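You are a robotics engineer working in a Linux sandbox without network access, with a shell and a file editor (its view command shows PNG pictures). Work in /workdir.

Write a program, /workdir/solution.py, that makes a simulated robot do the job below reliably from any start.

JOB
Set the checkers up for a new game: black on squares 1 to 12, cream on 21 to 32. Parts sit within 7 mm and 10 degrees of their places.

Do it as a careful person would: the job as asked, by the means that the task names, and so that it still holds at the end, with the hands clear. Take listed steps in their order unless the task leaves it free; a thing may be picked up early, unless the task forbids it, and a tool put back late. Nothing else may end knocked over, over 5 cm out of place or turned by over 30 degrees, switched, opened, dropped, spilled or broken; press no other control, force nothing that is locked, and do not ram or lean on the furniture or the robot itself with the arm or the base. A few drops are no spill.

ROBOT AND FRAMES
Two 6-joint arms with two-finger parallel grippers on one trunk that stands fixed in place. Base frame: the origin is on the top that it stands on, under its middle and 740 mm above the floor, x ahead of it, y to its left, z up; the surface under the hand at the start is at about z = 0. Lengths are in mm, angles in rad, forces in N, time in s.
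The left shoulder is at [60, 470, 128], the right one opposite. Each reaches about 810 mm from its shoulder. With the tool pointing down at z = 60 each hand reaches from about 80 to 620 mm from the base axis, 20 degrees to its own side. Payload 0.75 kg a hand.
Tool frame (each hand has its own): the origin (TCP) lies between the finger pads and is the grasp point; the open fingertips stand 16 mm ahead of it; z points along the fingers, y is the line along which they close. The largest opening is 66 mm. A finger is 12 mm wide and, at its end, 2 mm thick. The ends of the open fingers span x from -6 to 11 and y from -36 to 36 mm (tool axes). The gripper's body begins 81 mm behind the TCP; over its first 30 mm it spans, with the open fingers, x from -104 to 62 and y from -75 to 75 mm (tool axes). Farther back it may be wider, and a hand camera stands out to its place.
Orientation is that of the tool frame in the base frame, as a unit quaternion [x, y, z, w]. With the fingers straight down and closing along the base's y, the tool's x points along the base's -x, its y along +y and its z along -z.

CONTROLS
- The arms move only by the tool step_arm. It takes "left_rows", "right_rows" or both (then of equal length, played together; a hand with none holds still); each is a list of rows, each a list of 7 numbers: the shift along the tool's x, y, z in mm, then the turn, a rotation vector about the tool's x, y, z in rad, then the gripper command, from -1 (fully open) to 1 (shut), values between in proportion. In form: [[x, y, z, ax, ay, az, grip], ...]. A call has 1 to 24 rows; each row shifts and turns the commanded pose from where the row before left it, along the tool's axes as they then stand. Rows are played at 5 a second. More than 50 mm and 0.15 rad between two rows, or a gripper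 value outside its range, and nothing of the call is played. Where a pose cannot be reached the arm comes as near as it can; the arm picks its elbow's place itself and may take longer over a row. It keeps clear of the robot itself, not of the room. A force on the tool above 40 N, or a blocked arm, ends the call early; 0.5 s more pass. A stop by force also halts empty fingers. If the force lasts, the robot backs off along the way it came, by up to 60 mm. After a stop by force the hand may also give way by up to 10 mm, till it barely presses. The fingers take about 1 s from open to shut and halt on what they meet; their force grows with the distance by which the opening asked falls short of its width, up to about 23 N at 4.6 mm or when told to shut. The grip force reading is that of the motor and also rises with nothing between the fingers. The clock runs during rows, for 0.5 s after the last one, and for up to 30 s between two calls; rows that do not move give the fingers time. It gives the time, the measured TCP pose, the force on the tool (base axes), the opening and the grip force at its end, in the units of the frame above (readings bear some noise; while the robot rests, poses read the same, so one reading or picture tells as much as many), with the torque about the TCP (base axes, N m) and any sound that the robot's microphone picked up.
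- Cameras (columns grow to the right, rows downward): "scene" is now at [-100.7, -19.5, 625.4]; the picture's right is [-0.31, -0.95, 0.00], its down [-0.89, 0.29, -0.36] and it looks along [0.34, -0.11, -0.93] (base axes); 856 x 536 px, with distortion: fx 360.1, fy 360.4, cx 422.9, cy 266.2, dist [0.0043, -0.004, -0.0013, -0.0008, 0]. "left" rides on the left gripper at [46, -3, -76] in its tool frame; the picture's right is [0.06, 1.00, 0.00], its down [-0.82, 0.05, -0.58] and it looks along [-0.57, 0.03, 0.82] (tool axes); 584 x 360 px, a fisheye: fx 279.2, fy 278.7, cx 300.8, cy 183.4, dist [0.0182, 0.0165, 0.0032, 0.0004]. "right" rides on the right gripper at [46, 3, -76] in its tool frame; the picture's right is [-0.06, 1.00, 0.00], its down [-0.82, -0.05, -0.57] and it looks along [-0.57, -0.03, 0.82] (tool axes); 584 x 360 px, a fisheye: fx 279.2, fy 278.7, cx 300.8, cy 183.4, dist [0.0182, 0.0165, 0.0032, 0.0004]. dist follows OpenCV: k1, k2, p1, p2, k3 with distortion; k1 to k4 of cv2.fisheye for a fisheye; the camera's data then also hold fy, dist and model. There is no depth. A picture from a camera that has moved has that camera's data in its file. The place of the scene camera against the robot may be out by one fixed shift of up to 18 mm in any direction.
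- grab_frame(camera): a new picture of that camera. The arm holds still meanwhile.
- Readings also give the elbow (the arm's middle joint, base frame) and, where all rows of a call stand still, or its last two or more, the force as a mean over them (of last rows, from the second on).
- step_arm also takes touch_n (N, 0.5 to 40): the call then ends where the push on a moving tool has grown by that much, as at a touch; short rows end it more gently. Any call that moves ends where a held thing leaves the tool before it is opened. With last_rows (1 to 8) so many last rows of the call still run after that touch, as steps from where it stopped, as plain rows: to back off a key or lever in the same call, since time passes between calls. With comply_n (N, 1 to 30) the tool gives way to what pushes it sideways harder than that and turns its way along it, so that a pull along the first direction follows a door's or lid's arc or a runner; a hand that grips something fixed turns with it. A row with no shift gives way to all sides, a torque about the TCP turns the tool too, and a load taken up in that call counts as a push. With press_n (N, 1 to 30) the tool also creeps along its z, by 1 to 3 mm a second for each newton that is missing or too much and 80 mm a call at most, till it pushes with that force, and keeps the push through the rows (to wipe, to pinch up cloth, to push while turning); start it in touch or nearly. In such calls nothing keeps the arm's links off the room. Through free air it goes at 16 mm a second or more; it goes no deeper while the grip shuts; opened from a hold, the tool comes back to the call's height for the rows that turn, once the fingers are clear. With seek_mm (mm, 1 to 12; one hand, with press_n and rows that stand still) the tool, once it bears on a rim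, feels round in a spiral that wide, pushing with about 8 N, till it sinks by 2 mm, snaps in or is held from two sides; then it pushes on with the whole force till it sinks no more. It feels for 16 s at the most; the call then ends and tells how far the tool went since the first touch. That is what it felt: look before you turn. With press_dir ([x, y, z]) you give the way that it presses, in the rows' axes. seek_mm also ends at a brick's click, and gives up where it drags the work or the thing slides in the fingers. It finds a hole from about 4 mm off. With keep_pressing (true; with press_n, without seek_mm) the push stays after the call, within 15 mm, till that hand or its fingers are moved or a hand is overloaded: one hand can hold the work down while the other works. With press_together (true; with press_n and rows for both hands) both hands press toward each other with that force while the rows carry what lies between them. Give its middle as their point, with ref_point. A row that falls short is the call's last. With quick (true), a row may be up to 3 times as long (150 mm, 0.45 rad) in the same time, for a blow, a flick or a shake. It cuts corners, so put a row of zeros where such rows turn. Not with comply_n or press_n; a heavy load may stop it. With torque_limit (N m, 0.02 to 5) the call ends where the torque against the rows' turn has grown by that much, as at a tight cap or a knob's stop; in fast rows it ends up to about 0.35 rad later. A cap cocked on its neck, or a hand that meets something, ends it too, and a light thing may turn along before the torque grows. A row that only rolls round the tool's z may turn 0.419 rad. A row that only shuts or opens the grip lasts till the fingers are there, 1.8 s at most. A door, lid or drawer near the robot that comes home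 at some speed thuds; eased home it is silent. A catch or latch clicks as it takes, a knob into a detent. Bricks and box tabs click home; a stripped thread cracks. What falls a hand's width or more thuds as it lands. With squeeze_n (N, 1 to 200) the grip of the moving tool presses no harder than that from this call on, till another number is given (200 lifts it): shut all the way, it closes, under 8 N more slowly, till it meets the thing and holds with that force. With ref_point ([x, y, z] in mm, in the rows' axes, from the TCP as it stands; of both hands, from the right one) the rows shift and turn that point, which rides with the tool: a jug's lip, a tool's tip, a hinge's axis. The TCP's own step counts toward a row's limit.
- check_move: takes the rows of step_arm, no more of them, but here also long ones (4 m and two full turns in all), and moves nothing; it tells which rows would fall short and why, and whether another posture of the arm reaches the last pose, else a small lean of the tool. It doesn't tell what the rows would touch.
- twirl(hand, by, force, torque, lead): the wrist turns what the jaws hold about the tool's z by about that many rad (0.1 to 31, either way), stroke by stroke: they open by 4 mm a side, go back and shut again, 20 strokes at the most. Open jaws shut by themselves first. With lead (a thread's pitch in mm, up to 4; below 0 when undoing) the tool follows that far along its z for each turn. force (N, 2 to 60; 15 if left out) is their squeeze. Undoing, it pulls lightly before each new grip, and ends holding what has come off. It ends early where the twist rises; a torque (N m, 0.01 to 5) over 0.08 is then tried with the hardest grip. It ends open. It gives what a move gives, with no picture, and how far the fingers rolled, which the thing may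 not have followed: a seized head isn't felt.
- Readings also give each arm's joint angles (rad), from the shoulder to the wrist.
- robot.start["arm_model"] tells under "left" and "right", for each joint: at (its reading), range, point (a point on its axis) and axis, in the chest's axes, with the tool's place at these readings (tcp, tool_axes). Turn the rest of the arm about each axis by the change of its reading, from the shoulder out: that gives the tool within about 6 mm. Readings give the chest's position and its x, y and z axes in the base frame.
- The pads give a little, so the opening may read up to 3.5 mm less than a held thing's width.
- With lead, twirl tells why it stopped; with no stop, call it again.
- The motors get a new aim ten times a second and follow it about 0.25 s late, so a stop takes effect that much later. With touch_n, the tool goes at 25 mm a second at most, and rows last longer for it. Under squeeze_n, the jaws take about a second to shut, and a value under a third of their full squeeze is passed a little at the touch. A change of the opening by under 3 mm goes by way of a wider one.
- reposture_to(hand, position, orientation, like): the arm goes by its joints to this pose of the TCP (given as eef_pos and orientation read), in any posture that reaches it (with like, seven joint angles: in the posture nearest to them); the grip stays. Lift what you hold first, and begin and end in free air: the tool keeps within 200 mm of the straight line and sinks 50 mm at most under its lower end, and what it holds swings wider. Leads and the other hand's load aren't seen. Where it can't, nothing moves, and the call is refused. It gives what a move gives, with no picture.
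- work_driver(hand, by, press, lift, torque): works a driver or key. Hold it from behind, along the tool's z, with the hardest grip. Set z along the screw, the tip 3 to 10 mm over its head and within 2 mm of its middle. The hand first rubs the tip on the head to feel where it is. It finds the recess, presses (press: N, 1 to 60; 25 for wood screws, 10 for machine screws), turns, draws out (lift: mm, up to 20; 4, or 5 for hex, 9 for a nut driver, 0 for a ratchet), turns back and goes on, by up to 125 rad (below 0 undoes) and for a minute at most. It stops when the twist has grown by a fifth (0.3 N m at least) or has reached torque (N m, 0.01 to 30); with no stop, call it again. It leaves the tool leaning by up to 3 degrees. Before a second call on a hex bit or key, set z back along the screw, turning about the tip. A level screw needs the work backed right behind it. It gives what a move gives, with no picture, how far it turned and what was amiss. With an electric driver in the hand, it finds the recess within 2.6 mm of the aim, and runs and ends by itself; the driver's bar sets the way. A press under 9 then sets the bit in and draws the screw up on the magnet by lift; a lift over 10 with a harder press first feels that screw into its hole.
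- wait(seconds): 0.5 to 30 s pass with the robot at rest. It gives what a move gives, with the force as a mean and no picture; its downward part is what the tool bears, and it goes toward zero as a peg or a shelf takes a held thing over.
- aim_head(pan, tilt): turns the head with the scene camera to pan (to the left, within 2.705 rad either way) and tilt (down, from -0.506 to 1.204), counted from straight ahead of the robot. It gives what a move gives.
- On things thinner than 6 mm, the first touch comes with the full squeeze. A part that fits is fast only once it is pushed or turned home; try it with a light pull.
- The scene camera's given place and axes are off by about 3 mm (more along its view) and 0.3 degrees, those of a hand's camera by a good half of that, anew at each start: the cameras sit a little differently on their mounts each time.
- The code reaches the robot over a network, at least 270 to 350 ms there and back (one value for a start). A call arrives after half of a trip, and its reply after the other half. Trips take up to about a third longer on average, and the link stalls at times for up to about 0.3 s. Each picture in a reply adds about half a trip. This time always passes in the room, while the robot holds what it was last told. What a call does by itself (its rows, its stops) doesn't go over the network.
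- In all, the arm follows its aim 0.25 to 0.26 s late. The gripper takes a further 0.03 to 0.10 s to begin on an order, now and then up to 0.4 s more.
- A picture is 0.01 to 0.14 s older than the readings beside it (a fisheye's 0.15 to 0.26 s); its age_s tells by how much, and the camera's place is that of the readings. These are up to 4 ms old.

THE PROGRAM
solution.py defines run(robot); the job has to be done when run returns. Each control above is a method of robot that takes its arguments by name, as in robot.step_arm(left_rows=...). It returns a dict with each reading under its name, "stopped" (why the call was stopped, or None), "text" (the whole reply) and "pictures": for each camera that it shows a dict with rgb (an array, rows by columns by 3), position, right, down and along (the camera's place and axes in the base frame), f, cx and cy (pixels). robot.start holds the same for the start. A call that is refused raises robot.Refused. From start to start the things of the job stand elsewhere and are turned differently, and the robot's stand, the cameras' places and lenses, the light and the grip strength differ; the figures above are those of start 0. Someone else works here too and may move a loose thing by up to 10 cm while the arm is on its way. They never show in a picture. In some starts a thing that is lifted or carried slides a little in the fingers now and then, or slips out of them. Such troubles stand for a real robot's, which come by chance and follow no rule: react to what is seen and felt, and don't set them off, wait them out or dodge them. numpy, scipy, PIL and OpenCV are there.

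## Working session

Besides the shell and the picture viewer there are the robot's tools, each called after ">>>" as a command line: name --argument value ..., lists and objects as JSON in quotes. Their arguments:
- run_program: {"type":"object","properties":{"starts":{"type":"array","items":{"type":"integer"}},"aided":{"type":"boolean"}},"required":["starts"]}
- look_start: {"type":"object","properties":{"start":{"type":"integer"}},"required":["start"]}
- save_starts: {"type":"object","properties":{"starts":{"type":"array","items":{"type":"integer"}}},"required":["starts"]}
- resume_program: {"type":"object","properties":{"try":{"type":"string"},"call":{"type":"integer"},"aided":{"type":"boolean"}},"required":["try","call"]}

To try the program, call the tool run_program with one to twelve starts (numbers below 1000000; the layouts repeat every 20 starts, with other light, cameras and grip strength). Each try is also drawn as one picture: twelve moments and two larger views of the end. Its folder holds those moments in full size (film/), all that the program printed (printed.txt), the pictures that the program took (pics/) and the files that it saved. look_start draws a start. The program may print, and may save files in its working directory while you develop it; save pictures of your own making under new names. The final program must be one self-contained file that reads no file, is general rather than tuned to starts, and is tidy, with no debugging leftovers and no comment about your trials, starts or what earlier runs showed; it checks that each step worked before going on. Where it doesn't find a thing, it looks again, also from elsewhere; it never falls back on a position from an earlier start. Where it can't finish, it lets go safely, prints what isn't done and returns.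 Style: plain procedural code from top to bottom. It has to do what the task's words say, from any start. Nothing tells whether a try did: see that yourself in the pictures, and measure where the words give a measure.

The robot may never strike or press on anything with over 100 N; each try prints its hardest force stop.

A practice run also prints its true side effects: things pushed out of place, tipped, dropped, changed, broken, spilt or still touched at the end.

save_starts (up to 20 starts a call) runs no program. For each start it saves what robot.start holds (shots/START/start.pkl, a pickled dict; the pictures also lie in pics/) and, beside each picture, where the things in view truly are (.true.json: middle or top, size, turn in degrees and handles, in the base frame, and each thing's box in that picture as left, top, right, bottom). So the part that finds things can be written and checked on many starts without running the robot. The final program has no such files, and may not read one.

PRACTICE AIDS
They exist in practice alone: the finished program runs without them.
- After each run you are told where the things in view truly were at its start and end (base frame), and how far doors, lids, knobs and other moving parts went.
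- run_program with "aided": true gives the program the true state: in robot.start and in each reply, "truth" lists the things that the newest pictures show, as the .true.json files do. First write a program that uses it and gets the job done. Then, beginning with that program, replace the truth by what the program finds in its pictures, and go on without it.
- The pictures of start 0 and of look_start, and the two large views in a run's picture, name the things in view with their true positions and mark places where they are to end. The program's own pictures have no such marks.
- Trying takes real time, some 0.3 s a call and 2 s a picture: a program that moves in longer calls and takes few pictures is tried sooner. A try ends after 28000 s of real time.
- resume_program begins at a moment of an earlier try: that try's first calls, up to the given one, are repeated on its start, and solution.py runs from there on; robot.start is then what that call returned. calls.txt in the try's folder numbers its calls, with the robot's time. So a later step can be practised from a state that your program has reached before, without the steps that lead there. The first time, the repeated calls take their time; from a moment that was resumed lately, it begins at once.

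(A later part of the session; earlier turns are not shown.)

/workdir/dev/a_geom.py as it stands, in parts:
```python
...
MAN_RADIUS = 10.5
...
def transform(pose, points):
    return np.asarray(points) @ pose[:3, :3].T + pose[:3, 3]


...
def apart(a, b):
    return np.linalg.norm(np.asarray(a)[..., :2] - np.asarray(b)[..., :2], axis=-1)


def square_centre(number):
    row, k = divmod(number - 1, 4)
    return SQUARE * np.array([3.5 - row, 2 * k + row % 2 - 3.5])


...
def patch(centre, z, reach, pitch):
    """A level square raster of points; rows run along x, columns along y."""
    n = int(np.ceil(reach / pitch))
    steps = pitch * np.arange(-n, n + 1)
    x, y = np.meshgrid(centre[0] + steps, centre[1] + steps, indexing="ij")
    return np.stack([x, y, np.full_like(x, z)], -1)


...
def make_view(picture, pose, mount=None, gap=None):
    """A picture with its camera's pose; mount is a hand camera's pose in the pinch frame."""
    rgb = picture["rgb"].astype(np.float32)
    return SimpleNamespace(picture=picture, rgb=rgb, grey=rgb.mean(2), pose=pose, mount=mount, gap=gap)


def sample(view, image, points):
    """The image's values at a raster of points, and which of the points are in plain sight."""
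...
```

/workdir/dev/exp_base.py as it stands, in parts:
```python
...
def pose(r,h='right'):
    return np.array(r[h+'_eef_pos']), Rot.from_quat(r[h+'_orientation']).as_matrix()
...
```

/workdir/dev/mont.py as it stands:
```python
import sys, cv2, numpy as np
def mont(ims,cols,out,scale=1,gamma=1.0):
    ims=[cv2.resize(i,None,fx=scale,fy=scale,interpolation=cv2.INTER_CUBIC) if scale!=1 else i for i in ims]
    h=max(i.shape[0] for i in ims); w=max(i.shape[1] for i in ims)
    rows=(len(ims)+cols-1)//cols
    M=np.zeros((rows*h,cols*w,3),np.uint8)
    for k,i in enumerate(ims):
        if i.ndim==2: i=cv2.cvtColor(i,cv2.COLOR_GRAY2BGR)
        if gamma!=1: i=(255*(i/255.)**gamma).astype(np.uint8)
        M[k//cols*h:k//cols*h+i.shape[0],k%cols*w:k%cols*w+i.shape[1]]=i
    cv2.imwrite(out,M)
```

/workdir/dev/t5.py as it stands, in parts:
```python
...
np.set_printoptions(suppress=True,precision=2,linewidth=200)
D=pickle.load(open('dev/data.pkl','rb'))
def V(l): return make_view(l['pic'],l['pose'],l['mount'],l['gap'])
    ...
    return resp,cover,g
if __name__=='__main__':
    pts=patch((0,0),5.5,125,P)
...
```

View /tmp/a.png

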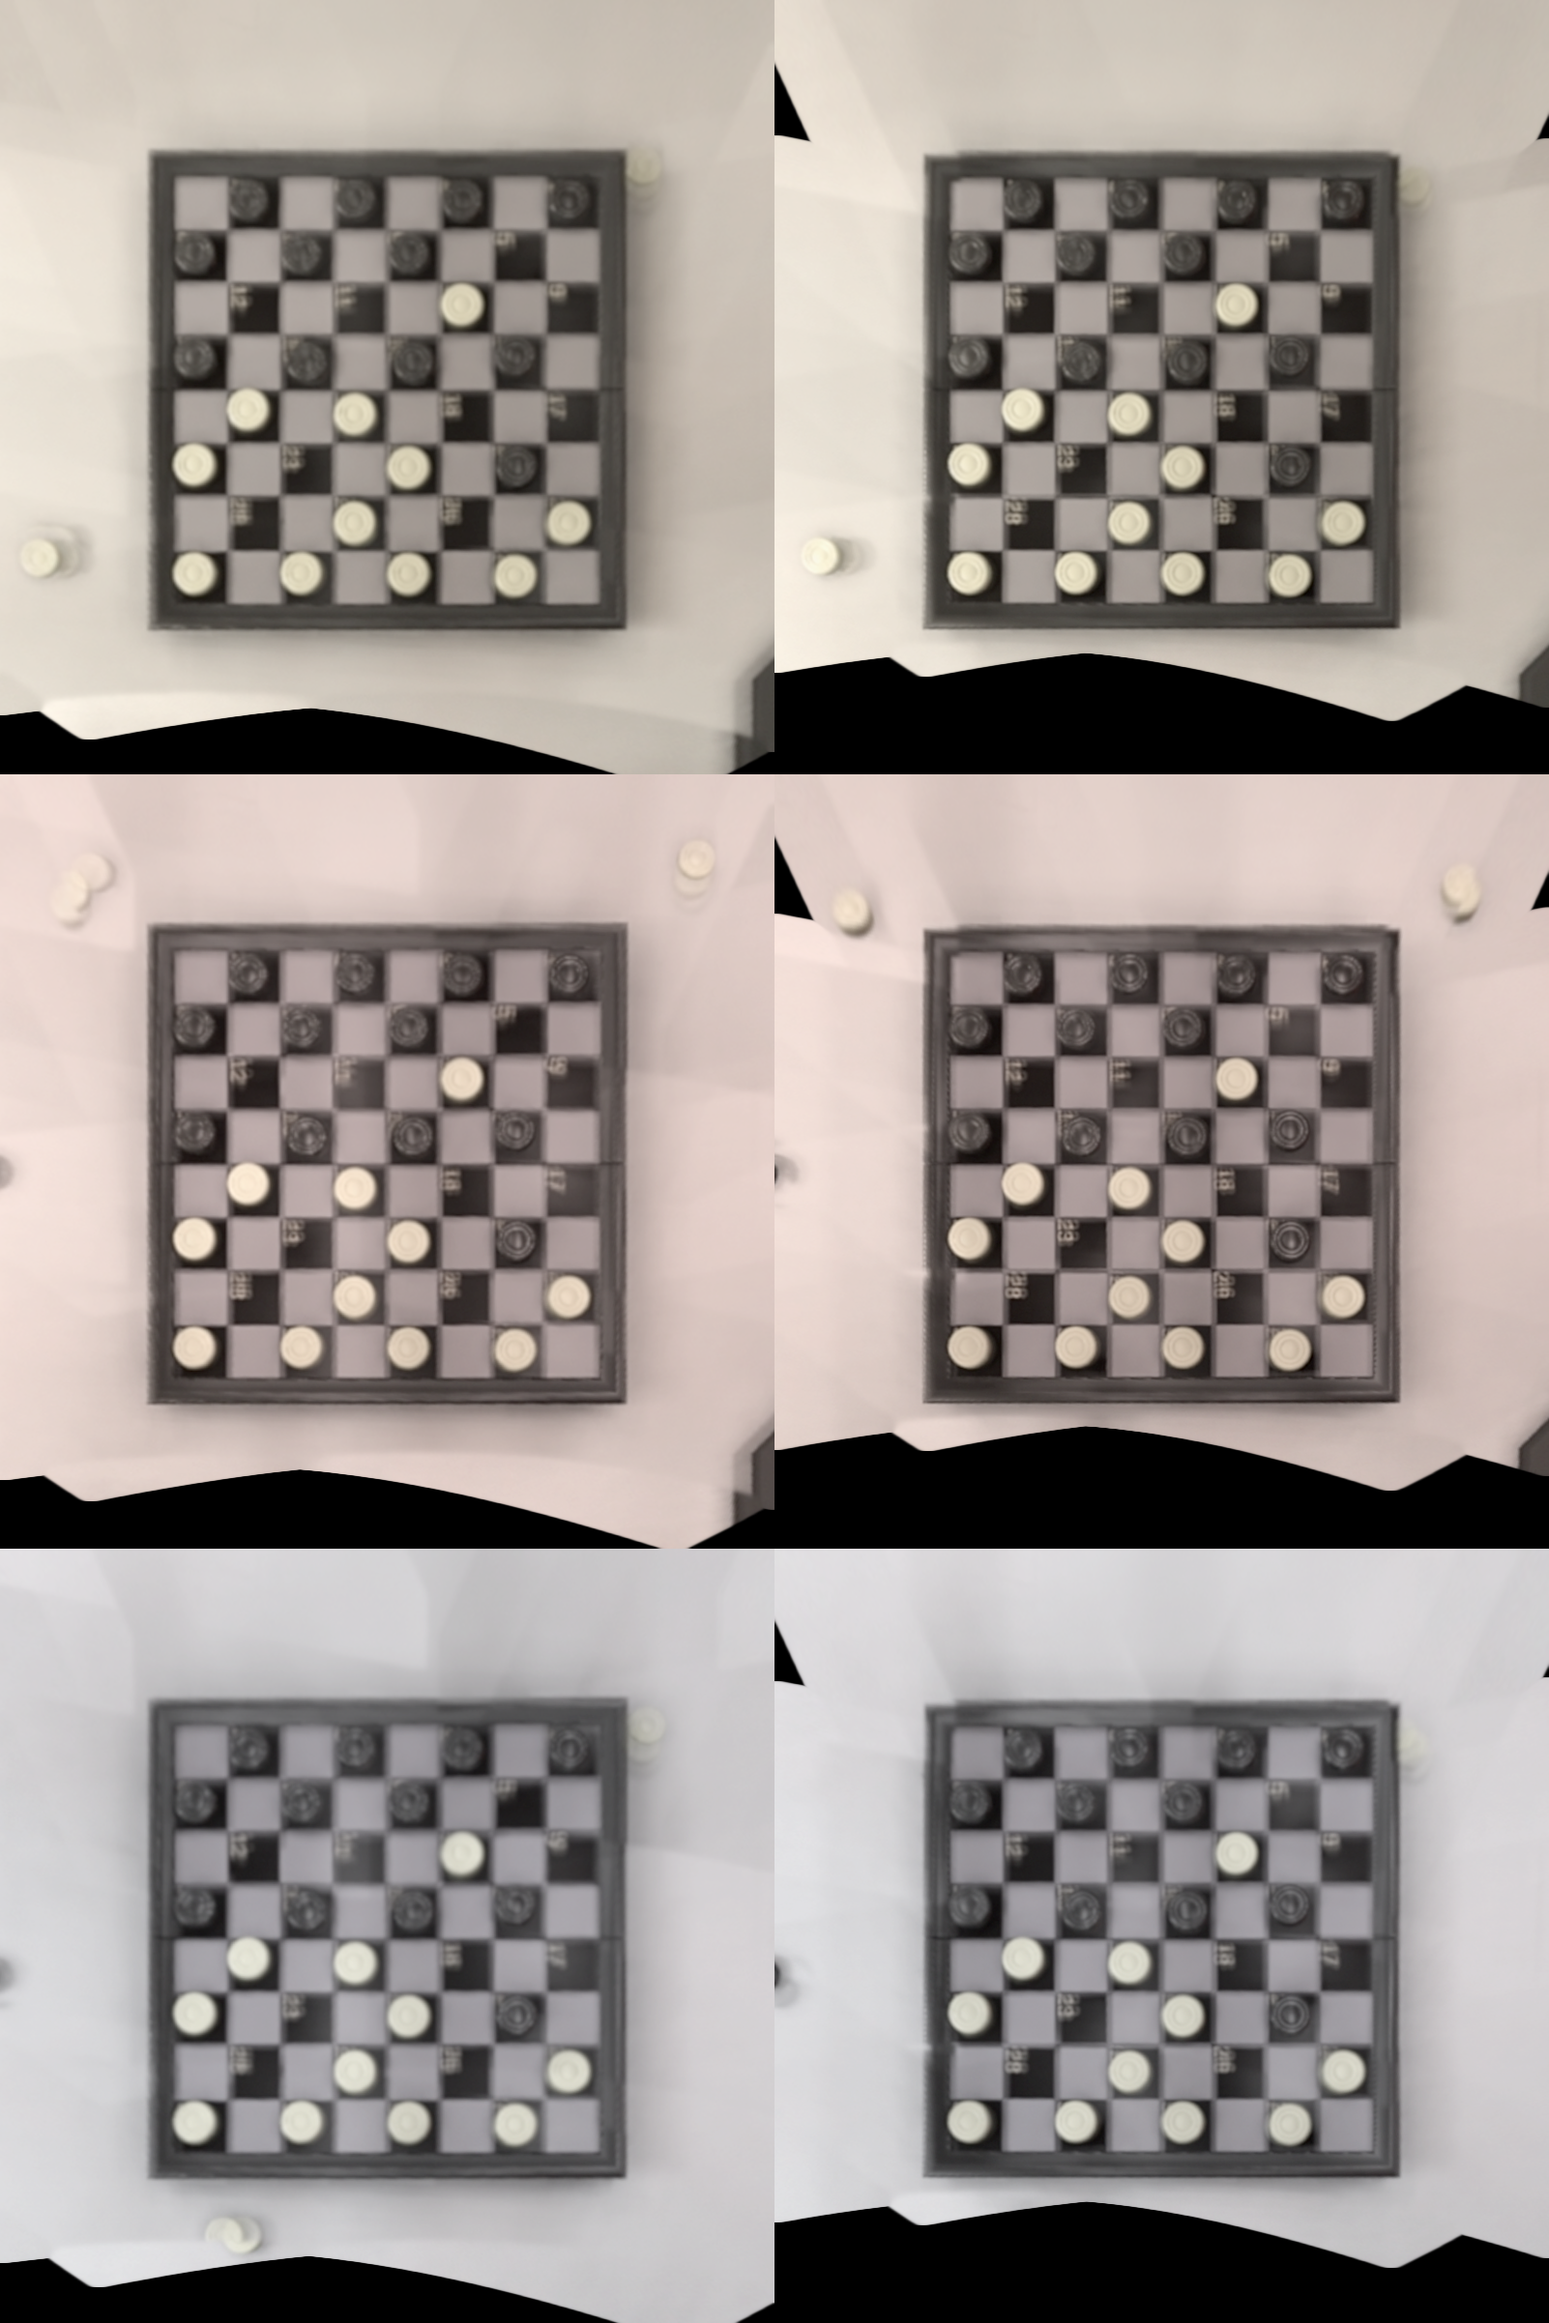

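View /tmp/b.png

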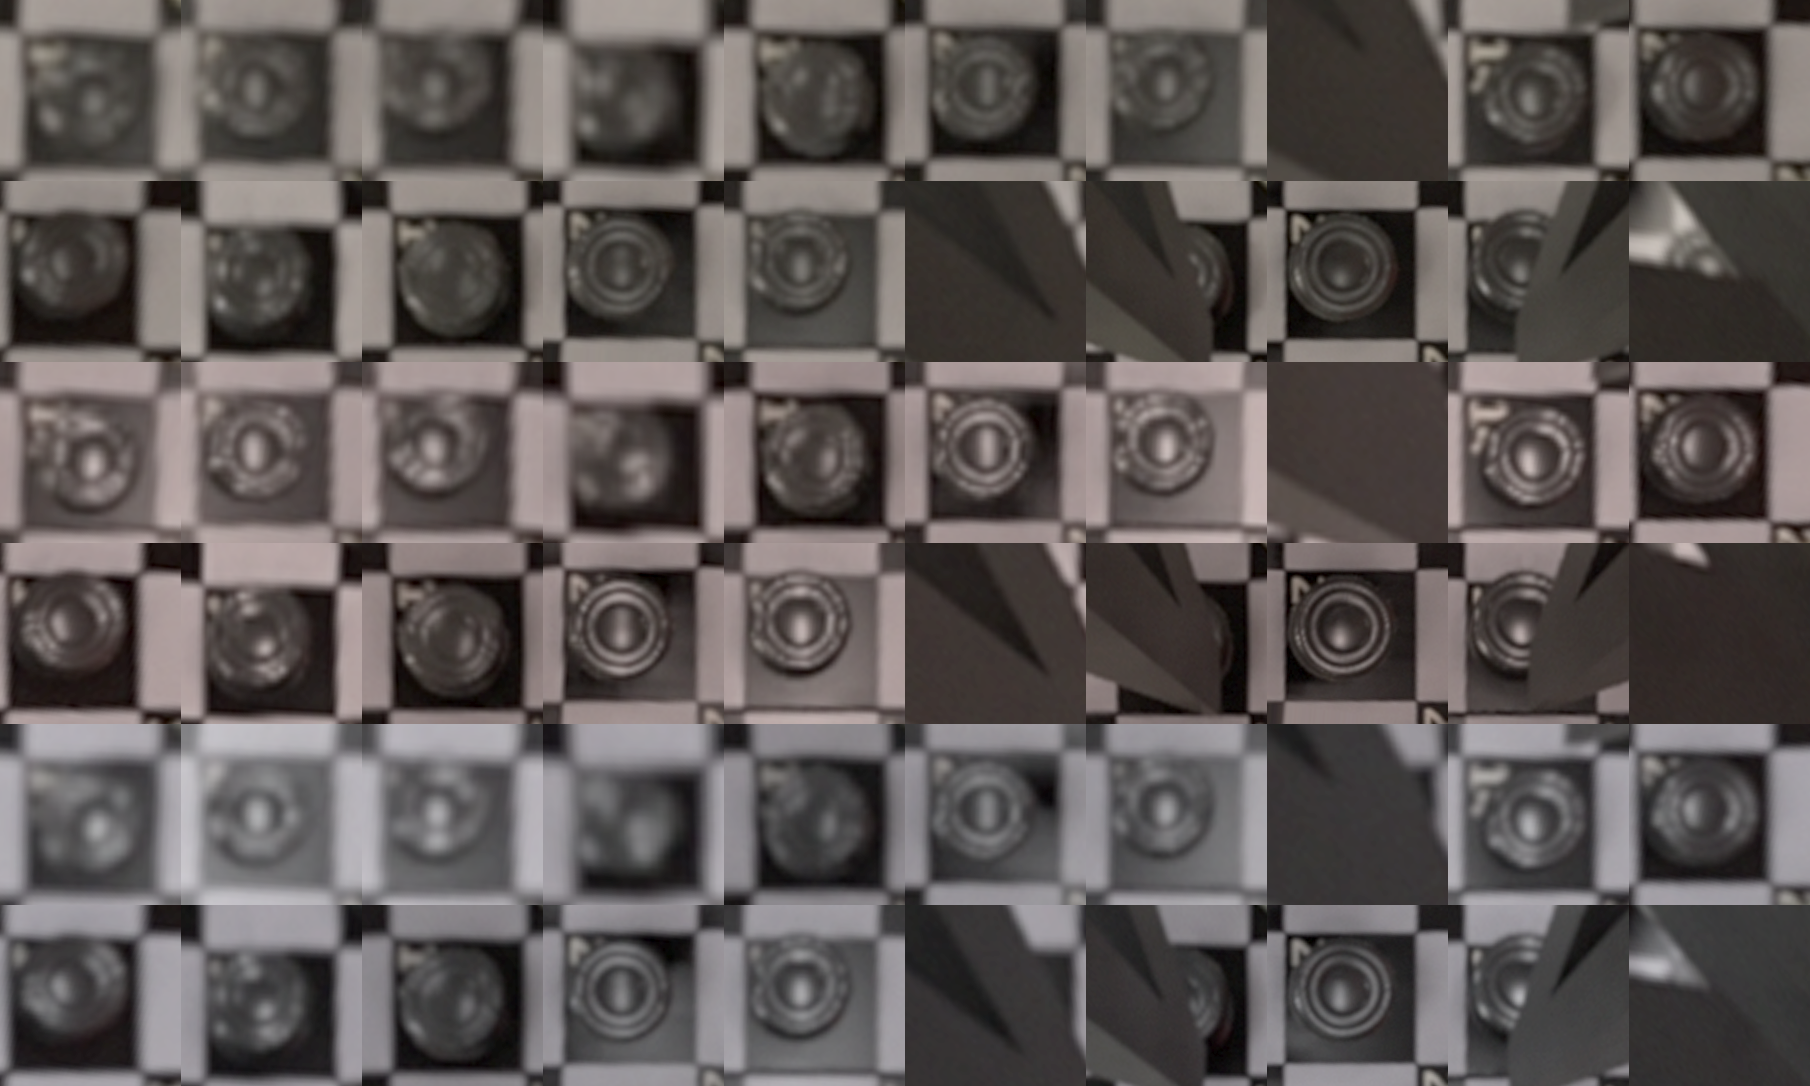

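```bash
cd /workdir && cat > dev/t7.py <<'E'
import sys,time; sys.path.insert(0,'dev')
from a_geom import *; from mont import *
import pickle
np.set_printoptions(suppress=True,precision=2,linewidth=200)
D=pickle.load(open('dev/data.pkl','rb'))
def V(l): return make_view(l['pic'],l['pose'],l['mount'],l['gap'])
BL=[1,2,3,4,6,7,8,13,14,15,16,21]; CR=[10,19,20,22,24,25,27,29,30,31,32]
P=0.6
pts=patch((0,0),5.5,135,P)
near={n:apart(pts,square_centre(n))<3.5 for n in BL+CR}
free=np.all([apart(pts,square_centre(n))>13 for n in BL+CR],0)&(np.abs(pts[...,:2]).max(-1)<118)
R={}
for s in D:
    for i,l in enumerate(D[s]):
        if not l['ok']: continue
        v=V(l); g,seen=sample(v,v.grey,pts)
        d=np.linalg.norm(pts-v.pose[:3,3],axis=-1)
        R[s,i]=(l['tag'],g,seen,((v.pose[2,3]-5.5)/d).astype(np.float32),d.astype(np.float32))
o=patch((0,0),0,12,P); c=o[...,0]+1j*o[...,1]; r=np.abs(c); u=c/np.maximum(r,1e-6)
f=lambda a,b: cv2.filter2D(a.astype(np.float32),-1,b.astype(np.float32),borderType=cv2.BORDER_CONSTANT)
def field(g,seen,eps=0.02,sig=0.5,mode='grad',off=20):
    lv=cv2.GaussianBlur(np.log(np.maximum(g,0)+off),(0,0),sig/P)
    gx,gy=np.gradient(lv,P)
    if mode=='grad':
        z=(gx+1j*gy)**2
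    else:
        gxx,gxy=np.gradient(gx,P); gyy=np.gradient(gy,P)[1]
        h=(gxx-gyy+2j*gxy)*(gxx+gyy)
        z=h if mode=='hess' else (gx+1j*gy)**2+h*1.5
    return z/(np.abs(z)+eps**2)*seen
def resp(z,r0=2,r1=11.2,h4=0):
    w=((r>r0)&(r<r1)).astype(np.float32); w/=w.sum()
    out=2*f(z.imag,w*(u**2).imag)
    if h4: out=(out+h4*2*f((z*z/(np.abs(z)+1e-6)).imag,w*(u**4).imag))/(1+h4)
    return out
W=((r<11.2)).astype(np.float32); W/=W.sum()
def ev(name,fn,starts=(0,3,10,16)):
    line=name
    for tags in (('over',),('high',),('low',),('hover','near','up')):
        B=[];C=[];G=[]
        for (s,i),(tag,g,seen,cs,d) in R.items():
            if tag not in tags or s not in starts: continue
            a=fn(g,seen); a=np.where((f(seen,W)>0.95)&(cs>0.7),a,np.nan)
            for n in BL+CR:
                x=a[near[n]]
                if not np.isnan(x).any(): (B if n in BL else C).append(x.max())
            G.append(np.nanmax(a[free]))
        line+=f' | {tags[0]} b{np.percentile(B,[0,5,50])} c{min(C):.2f} g{np.percentile(G,[50,100])}'
    print(line,flush=True)
if __name__=='__main__':
    ims=[]
    for s in (0,3,16):
        for i in (0,5,9):
            a=resp(field(*R[s,i][1:3],mode='both'),h4=1)
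            ims.append(np.clip(a*255/0.5,0,255).astype(np.uint8)[::-1,::-1])
    mont(ims,3,'/tmp/a.png')
    for mode in ('grad','hess','both'):
        for h4 in (0,1):
            for eps in (0.02,0.05):
                ev(f'{mode} {h4} {eps}',lambda g,seen:resp(field(g,seen,eps,0.5,mode),h4=h4))
E
time python dev/t7.py
```

```text
grad 0 0.02 | over b[0.15 0.22 0.36] c0.46 g[0.36 0.38] | high b[0.11 0.17 0.33] c0.45 g[0.34 0.41] | low b[0.09 0.14 0.33] c0.47 g[0.35 0.47] | hover b[0.23 0.26 0.67] c0.47 g[0.35 0.62]
grad 0 0.05 | over b[0.13 0.2  0.32] c0.40 g[0.33 0.34] | high b[0.09 0.16 0.3 ] c0.39 g[0.31 0.39] | low b[0.1  0.14 0.3 ] c0.39 g[0.27 0.37] | hover b[0.21 0.26 0.61] c0.40 g[0.27 0.39]
grad 1 0.02 | over b[0.15 0.18 0.27] c0.42 g[0.18 0.25] | high b[0.11 0.15 0.24] c0.41 g[0.17 0.21] | low b[0.08 0.13 0.24] c0.41 g[0.18 0.39] | hover b[0.19 0.25 0.51] c0.44 g[0.31 0.52]
grad 1 0.05 | over b[0.15 0.16 0.24] c0.37 g[0.17 0.18] | high b[0.11 0.14 0.23] c0.34 g[0.15 0.18] | low b[0.07 0.12 0.22] c0.35 g[0.15 0.18] | hover b[0.18 0.25 0.47] c0.38 g[0.17 0.33]
hess 0 0.02 | over b[0.09 0.13 0.29] c0.48 g[0.37 0.4 ] | high b[0.1  0.18 0.38] c0.47 g[0.3  0.38] | low b[0.17 0.22 0.47] c0.48 g[0.29 0.36] | hover b[0.4  0.5  0.73] c0.59 g[0.27 0.28]
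hess 0 0.05 | over b[0.08 0.09 0.23] c0.37 g[0.34 0.36] | high b[0.08 0.14 0.33] c0.31 g[0.29 0.35] | low b[0.13 0.19 0.42] c0.33 g[0.27 0.33] | hover b[0.33 0.47 0.68] c0.41 g[0.25 0.27]
hess 1 0.02 | over b[0.06 0.1  0.19] c0.44 g[0.18 0.19] | high b[0.06 0.13 0.3 ] c0.42 g[0.15 0.19] | low b[0.1  0.16 0.36] c0.42 g[0.15 0.17] | hover b[0.29 0.41 0.62] c0.52 g[0.12 0.15]
hess 1 0.05 | over b[0.04 0.08 0.15] c0.32 g[0.16 0.17] | high b[0.04 0.11 0.25] c0.26 g[0.14 0.17] | low b[0.08 0.14 0.32] c0.30 g[0.14 0.15] | hover b[0.26 0.38 0.58] c0.36 g[0.11 0.13]
both 0 0.02 | over b[0.17 0.26 0.46] c0.57 g[0.43 0.46] | high b[0.14 0.24 0.48] c0.57 g[0.37 0.45] | low b[0.16 0.24 0.58] c0.61 g[0.38 0.48] | hover b[0.44 0.55 0.9 ] c0.72 g[0.39 0.6 ]
both 0 0.05 | over b[0.15 0.25 0.41] c0.49 g[0.4  0.41] | high b[0.12 0.22 0.45] c0.48 g[0.36 0.44] | low b[0.16 0.23 0.54] c0.50 g[0.33 0.39] | hover b[0.41 0.53 0.87] c0.58 g[0.32 0.39]
both 1 0.02 | over b[0.16 0.19 0.34] c0.51 g[0.21 0.25] | high b[0.17 0.22 0.37] c0.52 g[0.19 0.23] | low b[0.16 0.21 0.43] c0.55 g[0.2  0.36] | hover b[0.35 0.52 0.77] c0.67 g[0.28 0.5 ]
both 1 0.05 | over b[0.16 0.16 0.31] c0.46 g[0.19 0.2 ] | high b[0.15 0.2  0.35] c0.44 g[0.17 0.22] | low b[0.14 0.2  0.41] c0.46 g[0.17 0.2 ] | hover b[0.33 0.5  0.74] c0.54 g[0.18 0.33]
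real	2m7.365s
user	1m50.895s
sys	0m15.642s
```

View /tmp/a.png

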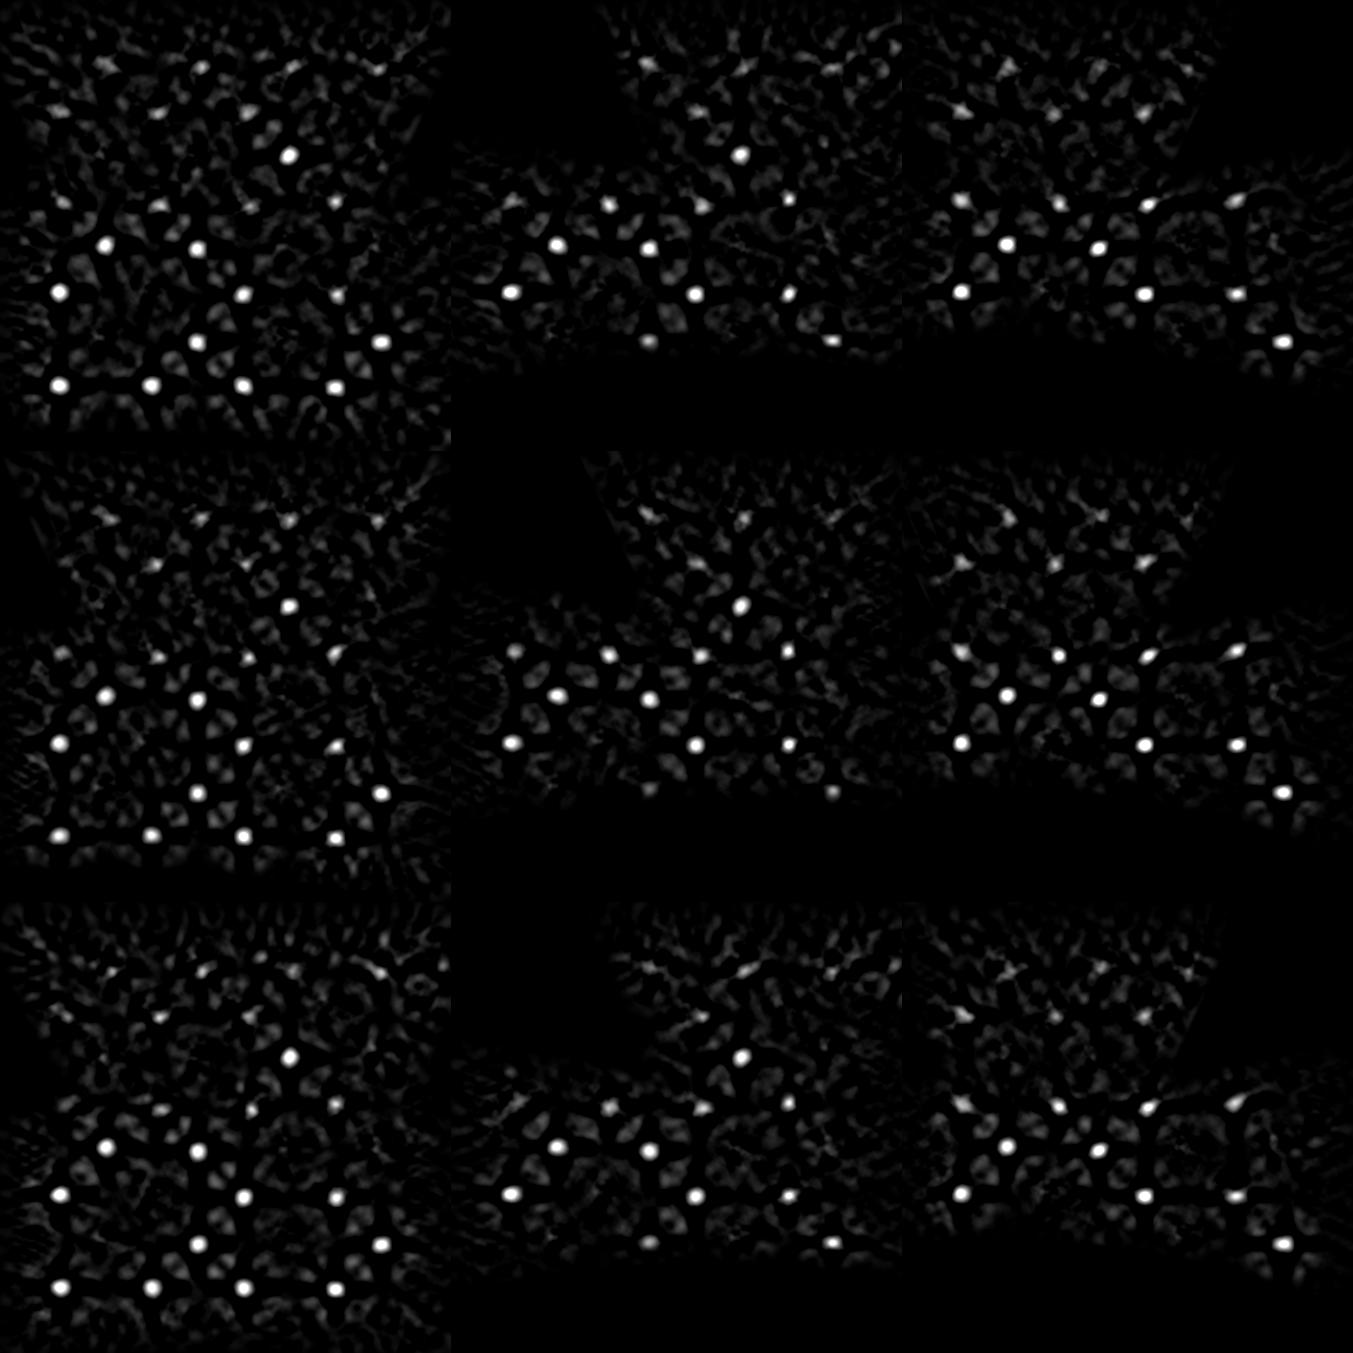

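```bash
cd /workdir && cat > dev/t8.py <<'E'
import sys,time; sys.path.insert(0,'dev')
from t7 import *
def fuse(s,tag,eps,sig,mode,pw,off=20):
    A=0;B=0;Wt=1e-9
    for (ss,i),(t,g,seen,cs,d) in R.items():
        if ss!=s or t!=tag: continue
        z=field(g,seen,eps,sig,mode,off); w=cv2.erode(seen.astype(np.uint8),np.ones((5,5)))*cs**pw
        A=A+w*z.imag; B=B+w*(z*z/(np.abs(z)+1e-6)).imag; Wt=Wt+w
    return A/Wt,B/Wt
ims=[]
for mode,eps,sig,pw,r0,r1,h4 in (('both',.03,.5,8,2,11.2,1),('both',.03,.5,16,2,11.2,1),('both',.03,.5,30,2,11.2,1),('both',.03,.3,16,2,11.2,1),('both',.015,.5,16,2,11.2,1),('both',.03,.5,16,4,11.2,1),('both',.03,.5,16,2,10,1),('both',.03,.5,16,2,11.2,2),('grad',.03,.5,16,2,11.2,1),('hess',.03,.5,16,2,11.2,1)):
    line=f'{mode,eps,sig,pw,r0,r1,h4}'
    for tag in ('high','low'):
        Bk=[];C=[];G=[]
        for s in D:
            A,B=fuse(s,tag,eps,sig,mode,pw)
            w=((r>r0)&(r<r1)).astype(np.float32); w/=w.sum()
            a=2*(f(A,w*(u**2).imag)+h4*f(B,w*(u**4).imag))/(1+h4)
            Bk+=[a[near[n]].max() for n in BL]; C+=[a[near[n]].max() for n in CR]; G.append(a[free].max())
            if len(ims)<6 and s in (0,3,16): ims.append(np.clip(a*255/0.5,0,255).astype(np.uint8)[::-1,::-1])
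        line+=f' | {tag} b{np.percentile(Bk,[0,5,50])} c{min(C):.2f} g{np.percentile(G,[50,100])}'
    print(line,flush=True)
mont(ims,3,'/tmp/a.png')
E
time python dev/t8.py
```

```text
('both', 0.03, 0.5, 8, 2, 11.2, 1) | high b[0.27 0.32 0.43] c0.55 g[0.17 0.18] | low b[0.33 0.38 0.51] c0.59 g[0.17 0.19]
('both', 0.03, 0.5, 16, 2, 11.2, 1) | high b[0.29 0.35 0.48] c0.55 g[0.18 0.19] | low b[0.38 0.42 0.56] c0.60 g[0.2  0.21]
('both', 0.03, 0.5, 30, 2, 11.2, 1) | high b[0.31 0.36 0.5 ] c0.55 g[0.19 0.23] | low b[0.39 0.43 0.57] c0.60 g[0.22 0.24]
('both', 0.03, 0.3, 16, 2, 11.2, 1) | high b[0.29 0.34 0.49] c0.55 g[0.17 0.19] | low b[0.4  0.43 0.57] c0.62 g[0.16 0.19]
('both', 0.015, 0.5, 16, 2, 11.2, 1) | high b[0.29 0.35 0.48] c0.62 g[0.19 0.21] | low b[0.39 0.43 0.57] c0.67 g[0.31 0.36]
('both', 0.03, 0.5, 16, 4, 11.2, 1) | high b[0.31 0.36 0.49] c0.60 g[0.19 0.2 ] | low b[0.4  0.45 0.59] c0.64 g[0.21 0.23]
('both', 0.03, 0.5, 16, 2, 10, 1) | high b[0.26 0.3  0.46] c0.45 g[0.2  0.21] | low b[0.32 0.41 0.54] c0.51 g[0.18 0.2 ]
('both', 0.03, 0.5, 16, 2, 11.2, 2) | high b[0.25 0.31 0.44] c0.54 g[0.18 0.22] | low b[0.33 0.38 0.51] c0.58 g[0.18 0.19]
('grad', 0.03, 0.5, 16, 2, 11.2, 1) | high b[0.18 0.2  0.28] c0.43 g[0.15 0.19] | low b[0.2  0.22 0.33] c0.44 g[0.2  0.23]
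('hess', 0.03, 0.5, 16, 2, 11.2, 1) | high b[0.22 0.26 0.38] c0.44 g[0.14 0.15] | low b[0.3  0.33 0.44] c0.48 g[0.14 0.14]
real	0m48.820s
user	0m30.534s
sys	0m17.992s
```

View /tmp/a.png

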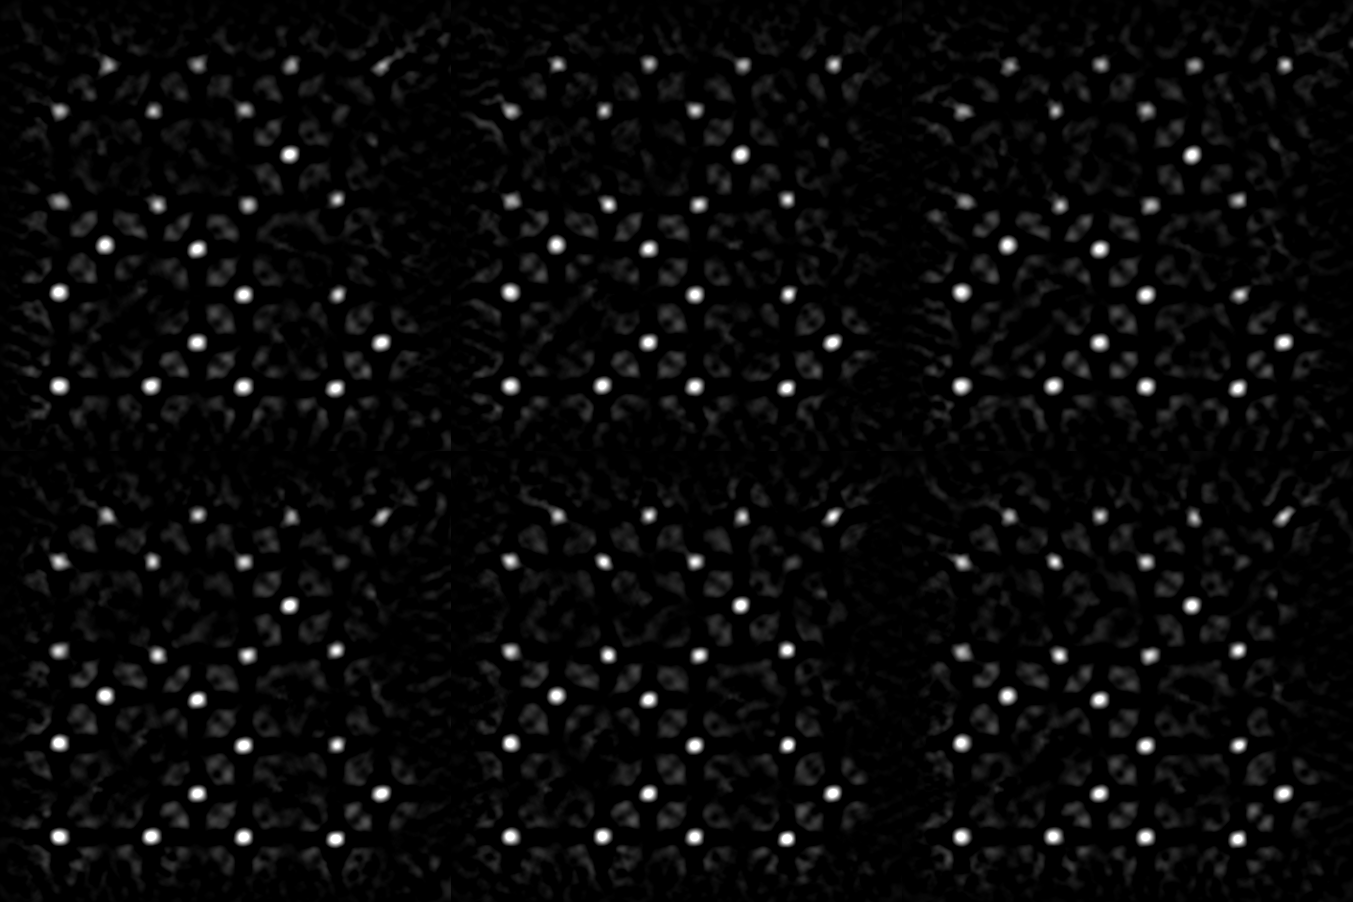

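```bash
cd /workdir && cat > dev/t9.py <<'E'
import sys,time; sys.path.insert(0,'dev')
from a_geom import *; from mont import *
import pickle
np.set_printoptions(suppress=True,precision=2,linewidth=200)
D=pickle.load(open('dev/data.pkl','rb'))
ims=[]
FLIP=np.diag([-1.,1,-1,1])
for s in D:
    for i in (14,15):
        l=D[s][i]; v=make_view(l['pic'],FLIP@l['mount'])
        for sg in (1,-1):
            im,_=sample(v,l['pic']['rgb'][...,::-1].copy(),patch((0,sg*l['gap']/2),0,12,0.11)); im=im.copy()
            n=len(im)//2; im[n,::4]=(0,0,255); im[::4,n]=(0,0,255)
            ims.append(im[::-1,::-1])
    print(s,D[s][14]['gap'],D[s][15]['gap'],D[s][14]['mount'][:3,3])
mont(ims,8,'/tmp/a.png',gamma=0.7)
E
time python dev/t9.py; grep -h "^touch True" runs/007_*/printed.txt
```

```text
0 65.9 36.2 [ 42.36   2.69 -92.25]
3 65.9 35.9 [ 42.07   2.29 -92.07]
5 65.8 36.0 [ 42.71   2.79 -92.04]
8 66.1 36.1 [ 42.96   2.49 -92.04]
10 66.0 35.7 [ 42.57   2.9  -91.95]
14 65.9 35.9 [ 42.16   3.35 -91.84]
16 66.1 35.7 [ 42.62   2.59 -92.26]
18 66.0 36.1 [ 42.61   3.03 -91.97]
touch True (0.25, 115, 132) at [-15.02 -41.36   1.7 ] shift [10.54 11.27  2.68] twist [ 1.03 -0.08 -0.78]
touch True (0.23, 114, 130) at [-13.62 -41.67   0.95] shift [ -3.96 -10.92   0.79] twist [1.21 0.24 0.96]
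touch True (0.26, 121, 136) at [-15.   -40.64   1.75] shift [-5.14 10.17 -1.35] twist [-1.48 -3.39 -0.13]
touch True (0.23, 109, 128) at [-13.55 -41.07  -1.21] shift [ 1.96 -8.91 -0.61] twist [1.58 0.36 0.26]
touch True (0.23, 113, 130) at [-13.29 -39.85   0.46] shift [-7.21 -5.18  1.08] twist [ 0.84  0.22 -0.98]
touch True (0.23, 115, 128) at [-14.49 -40.92  -1.45] shift [12.25  6.57 -0.96] twist [-0.93  0.47 -0.97]
touch True (0.25, 118, 132) at [-14.96 -41.04   0.16] shift [ 5.53 -7.73 -1.08] twist [-1.52 -1.27  2.72]
touch True (0.23, 118, 134) at [-14.27 -41.16   0.65] shift [ 7.28 -2.44  0.51] twist [ 2.32 -0.25 -0.72]
real	0m1.669s
user	0m1.171s
sys	0m0.411s
```

View /tmp/a.png

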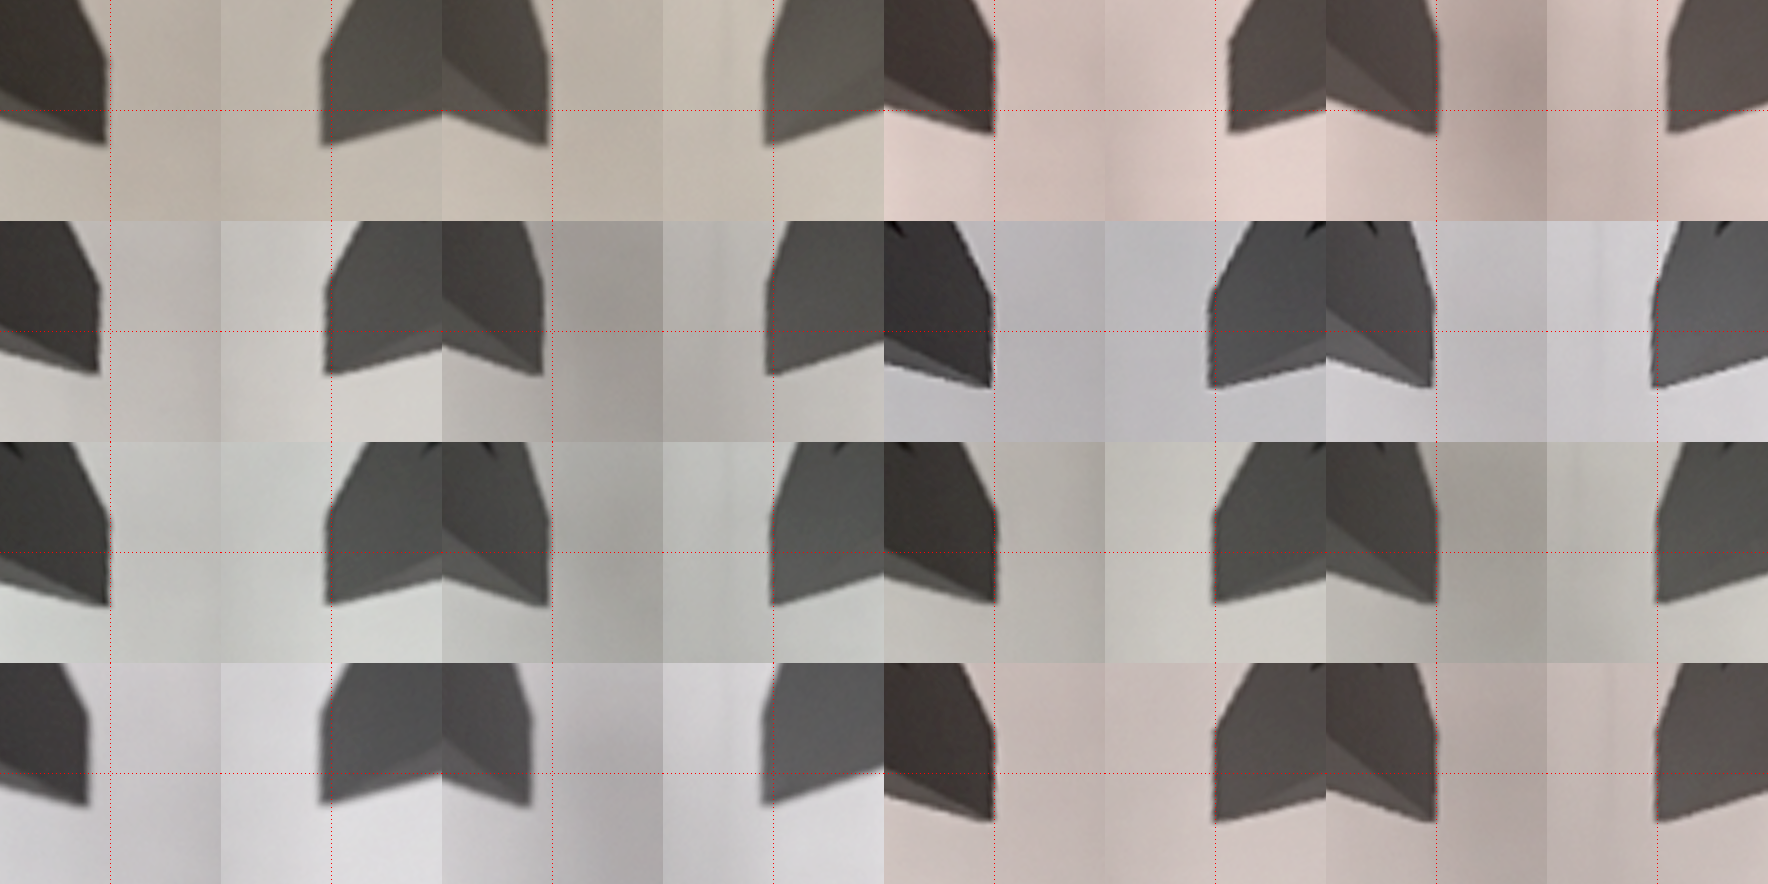

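```bash
cd /workdir && cat > dev/t10.py <<'E'
import sys,time; sys.path.insert(0,'dev')
from a_geom import *; from mont import *
import pickle
np.set_printoptions(suppress=True,precision=2,linewidth=200)
D=pickle.load(open('dev/data.pkl','rb'))
def tips(l):
    v=make_view(l['pic'],l['mount']); out=[]
    for sg in (1,-1):
        pts=patch((0,sg*l['gap']/2),0,10,0.1)
        g,_=sample(v,v.grey,pts)
        lo,hi=np.percentile(g,[10,70])
        m=g<(lo+hi)/2
        p=pts[m]
        near=p[:,0].max()
        band=p[(p[:,0]<near-2)&(p[:,0]>near-7)]
        rows=np.unique(band[:,0]); inner=np.mean([np.min(sg*band[band[:,0]==x,1]) for x in rows])
        out.append((near,sg*inner))
    return np.array(out)
for s in D:
    a=tips(D[s][14]); b=tips(D[s][15])
    sa=a[0,1]-a[1,1]; sb=b[0,1]-b[1,1]; ga=D[s][14]['gap']; gb=D[s][15]['gap']
    H=D[s][20]['pose']@np.linalg.inv(D[s][20]['mount'])
    low=transform(H,[[x,y,0] for x in (-5,5) for y in (-19,19)])[:,2].min()
    print(s,a.ravel(),b.ravel(),'sep',round(sa-ga,2),round(sb-gb,2),'dz one',round(92*(66/sa-1),2),round(92*(36/sb-1),2),'two',round(92*(30/(sa-sb)-1),2),'touch',H[2,3].round(2),low.round(2))
E
time python dev/t10.py
```

```text
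0 [  3.9   33.32   3.9  -31.78] [  3.9   18.5    3.8  -17.02] sep -0.8 -0.68 dz one 1.27 1.24 two 1.3 touch 1.69 1.6
3 [  2.6   32.91   2.5  -34.37] [  2.6   17.64   2.5  -18.99] sep 1.38 0.73 dz one -1.75 -1.57 two -1.96 touch -1.44 -1.58
5 [  4.7   34.08   4.8  -32.18] [  4.8   19.03   4.8  -17.13] sep 0.46 0.15 dz one -0.36 -0.39 two -0.32 touch 0.16 -0.14
8 [  6.2   33.31   6.2  -32.28] [  6.2   18.39   6.2  -17.4 ] sep -0.5 -0.31 dz one 0.56 0.53 two 0.6 touch 0.65 0.59
10 [  6.    33.11   5.7  -32.34] [  5.9   18.28   5.8  -17.47] sep -0.54 0.05 dz one 0.76 0.65 two 0.9 touch 0.95 0.86
14 [  5.6   32.64   5.6  -32.64] [  5.6   17.75   5.6  -17.79] sep -0.62 -0.36 dz one 1.02 1.2 two 0.8 touch 1.75 1.25
16 [  3.6   35.41   3.4  -31.77] [  3.6   20.14   3.5  -16.57] sep 1.08 1.0 dz one -1.61 -1.76 two -1.43 touch -1.21 -1.27
18 [  5.2   33.03   5.4  -32.8 ] [  5.3   18.06   5.3  -17.82] sep -0.17 -0.21 dz one 0.23 0.29 two 0.16 touch 0.46 0.41
real	0m0.995s
user	0m1.072s
sys	0m0.164s
```

```bash
cd /workdir && cat > dev/b_men.py <<'E'


# ---------------------------------------------------------------- finding the men

def arc_field(image, pitch, faint):
    """The doubled direction of the edges and ridges in an image; of length 1 where they are not faint."""
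    level = cv2.GaussianBlur(np.log(np.maximum(image, 0) + 20), (0, 0), 0.35 / pitch)
    gx, gy = np.gradient(level, pitch)
    (gxx, gxy), gyy = np.gradient(gx, pitch), np.gradient(gy, pitch, axis=1)
    field = (gx + 1j * gy) ** 2 + 1.5 * (gxx - gyy + 2j * gxy) * (gxx + gyy)
    return field / (np.abs(field) + faint ** 2)


def ring_map(views, points, pitch, faint):
    """How strongly arcs of a man's size curve round each point, and the mean colour of the views.

    Only slanting arcs count, so the board's own edges do not. Views from straight above weigh most.
    """
    arcs, colour, total = 0, 0, 1e-9
    for view in views:
        rgb, seen = sample(view, view.rgb, points)
        sight = view.pose[:3, 3] - points
        weight = cv2.erode(seen.astype(np.float32), np.ones((5, 5))) * (sight[..., 2] / np.linalg.norm(sight, axis=-1)) ** 16
        field = arc_field(rgb.mean(2), pitch, faint)
        arcs = arcs + weight * np.array([field.imag, (field ** 2 / (np.abs(field) + 1e-6)).imag])
        colour, total = colour + weight[..., None] * rgb, total + weight
    x, y, _ = patch((0, 0), 0, MAN_RADIUS + 1, pitch).transpose(2, 0, 1)
    disc = (np.hypot(x, y) > 3) & (np.hypot(x, y) < MAN_RADIUS + 0.7)
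    rings = sum(cv2.filter2D(part / total, -1, disc * np.sin(n * np.arctan2(y, x)) / disc.sum(), borderType=cv2.BORDER_CONSTANT)
                for n, part in zip((2, 4), arcs))
    return rings, colour / total[..., None]
E
cat > dev/t11.py <<'E'
import sys,time; sys.path.insert(0,'dev')
from mont import *
exec(open('dev/a_geom.py').read()+open('dev/b_men.py').read())
import pickle
np.set_printoptions(suppress=True,precision=2,linewidth=200)
D=pickle.load(open('dev/data.pkl','rb'))
def V(l): return make_view(l['pic'],l['pose'],l['mount'],l['gap'])
pts=patch((0,0),-12.5,280,0.8)
ims=[]
for s in (0,3,5,8,10,14,16,18):
    vs=[V(l) for l in D[s] if l['tag']=='high']
    t=time.time()
    r,c=ring_map(vs,pts,0.8,0.01)
    r[np.abs(pts[...,:2]).max(-1)<130]=0
    pk=(r==cv2.dilate(r,np.ones((25,25))))&(r>0.15)
    o=np.argsort(-r[pk])[:7]
    print(s,'%.1f'%(time.time()-t),[(pts[pk][k][:2].round().astype(int).tolist(),round(r[pk][k],2)) for k in o])
    im=np.clip(c,0,255).astype(np.uint8)[::-1,::-1,::-1].copy()
    ims.append(im); ims.append(np.clip(r*500,0,255).astype(np.uint8)[::-1,::-1])
mont(ims,4,'/tmp/a.png',scale=0.65)
E
time python dev/t11.py
```

```text
0 6.4 [([-83, 190], np.float64(0.66)), ([-3, 265], np.float64(0.55)), ([121, -139], np.float64(0.39)), ([-134, -228], np.float64(0.22)), ([99, -144], np.float64(0.2)), ([106, -131], np.float64(0.2)), ([-111, -133], np.float64(0.18))]
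3 2.1 [([164, -166], np.float64(0.68)), ([157, 173], np.float64(0.53)), ([0, 226], np.float64(0.5)), ([-153, -210], np.float64(0.22)), ([-121, -243], np.float64(0.2)), ([-159, -269], np.float64(0.2))]
5 2.1 [([46, 246], np.float64(0.75)), ([7, -145], np.float64(0.71)), ([-174, -255], np.float64(0.2)), ([-154, -208], np.float64(0.19)), ([-122, -241], np.float64(0.17)), ([-102, -261], np.float64(0.16))]
8 1.0 [([111, -191], np.float64(0.83)), ([-121, -246], np.float64(0.22)), ([-160, -271], np.float64(0.19))]
10 1.3 [([94, -188], np.float64(0.8)), ([91, 166], np.float64(0.56)), ([162, 265], np.float64(0.47)), ([-165, -267], np.float64(0.2)), ([-154, -207], np.float64(0.2)), ([-137, -228], np.float64(0.17)), ([100, 148], np.float64(0.16))]
14 1.2 [([158, 172], np.float64(0.55)), ([137, -90], np.float64(0.5)), ([146, -73], np.float64(0.2)), ([-117, -244], np.float64(0.16))]
16 2.0 [([-155, 86], np.float64(0.71)), ([-16, 224], np.float64(0.55)), ([113, -139], np.float64(0.52)), ([-199, -261], np.float64(0.17)), ([95, -146], np.float64(0.17))]
18 1.2 [([83, -168], np.float64(0.82)), ([-148, 214], np.float64(0.7)), ([-155, -209], np.float64(0.2)), ([-133, -229], np.float64(0.16)), ([-102, -261], np.float64(0.16)), ([-170, -257], np.float64(0.16)), ([-125, -239], np.float64(0.16))]
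real	0m20.157s
user	0m10.221s
sys	0m9.600s
```

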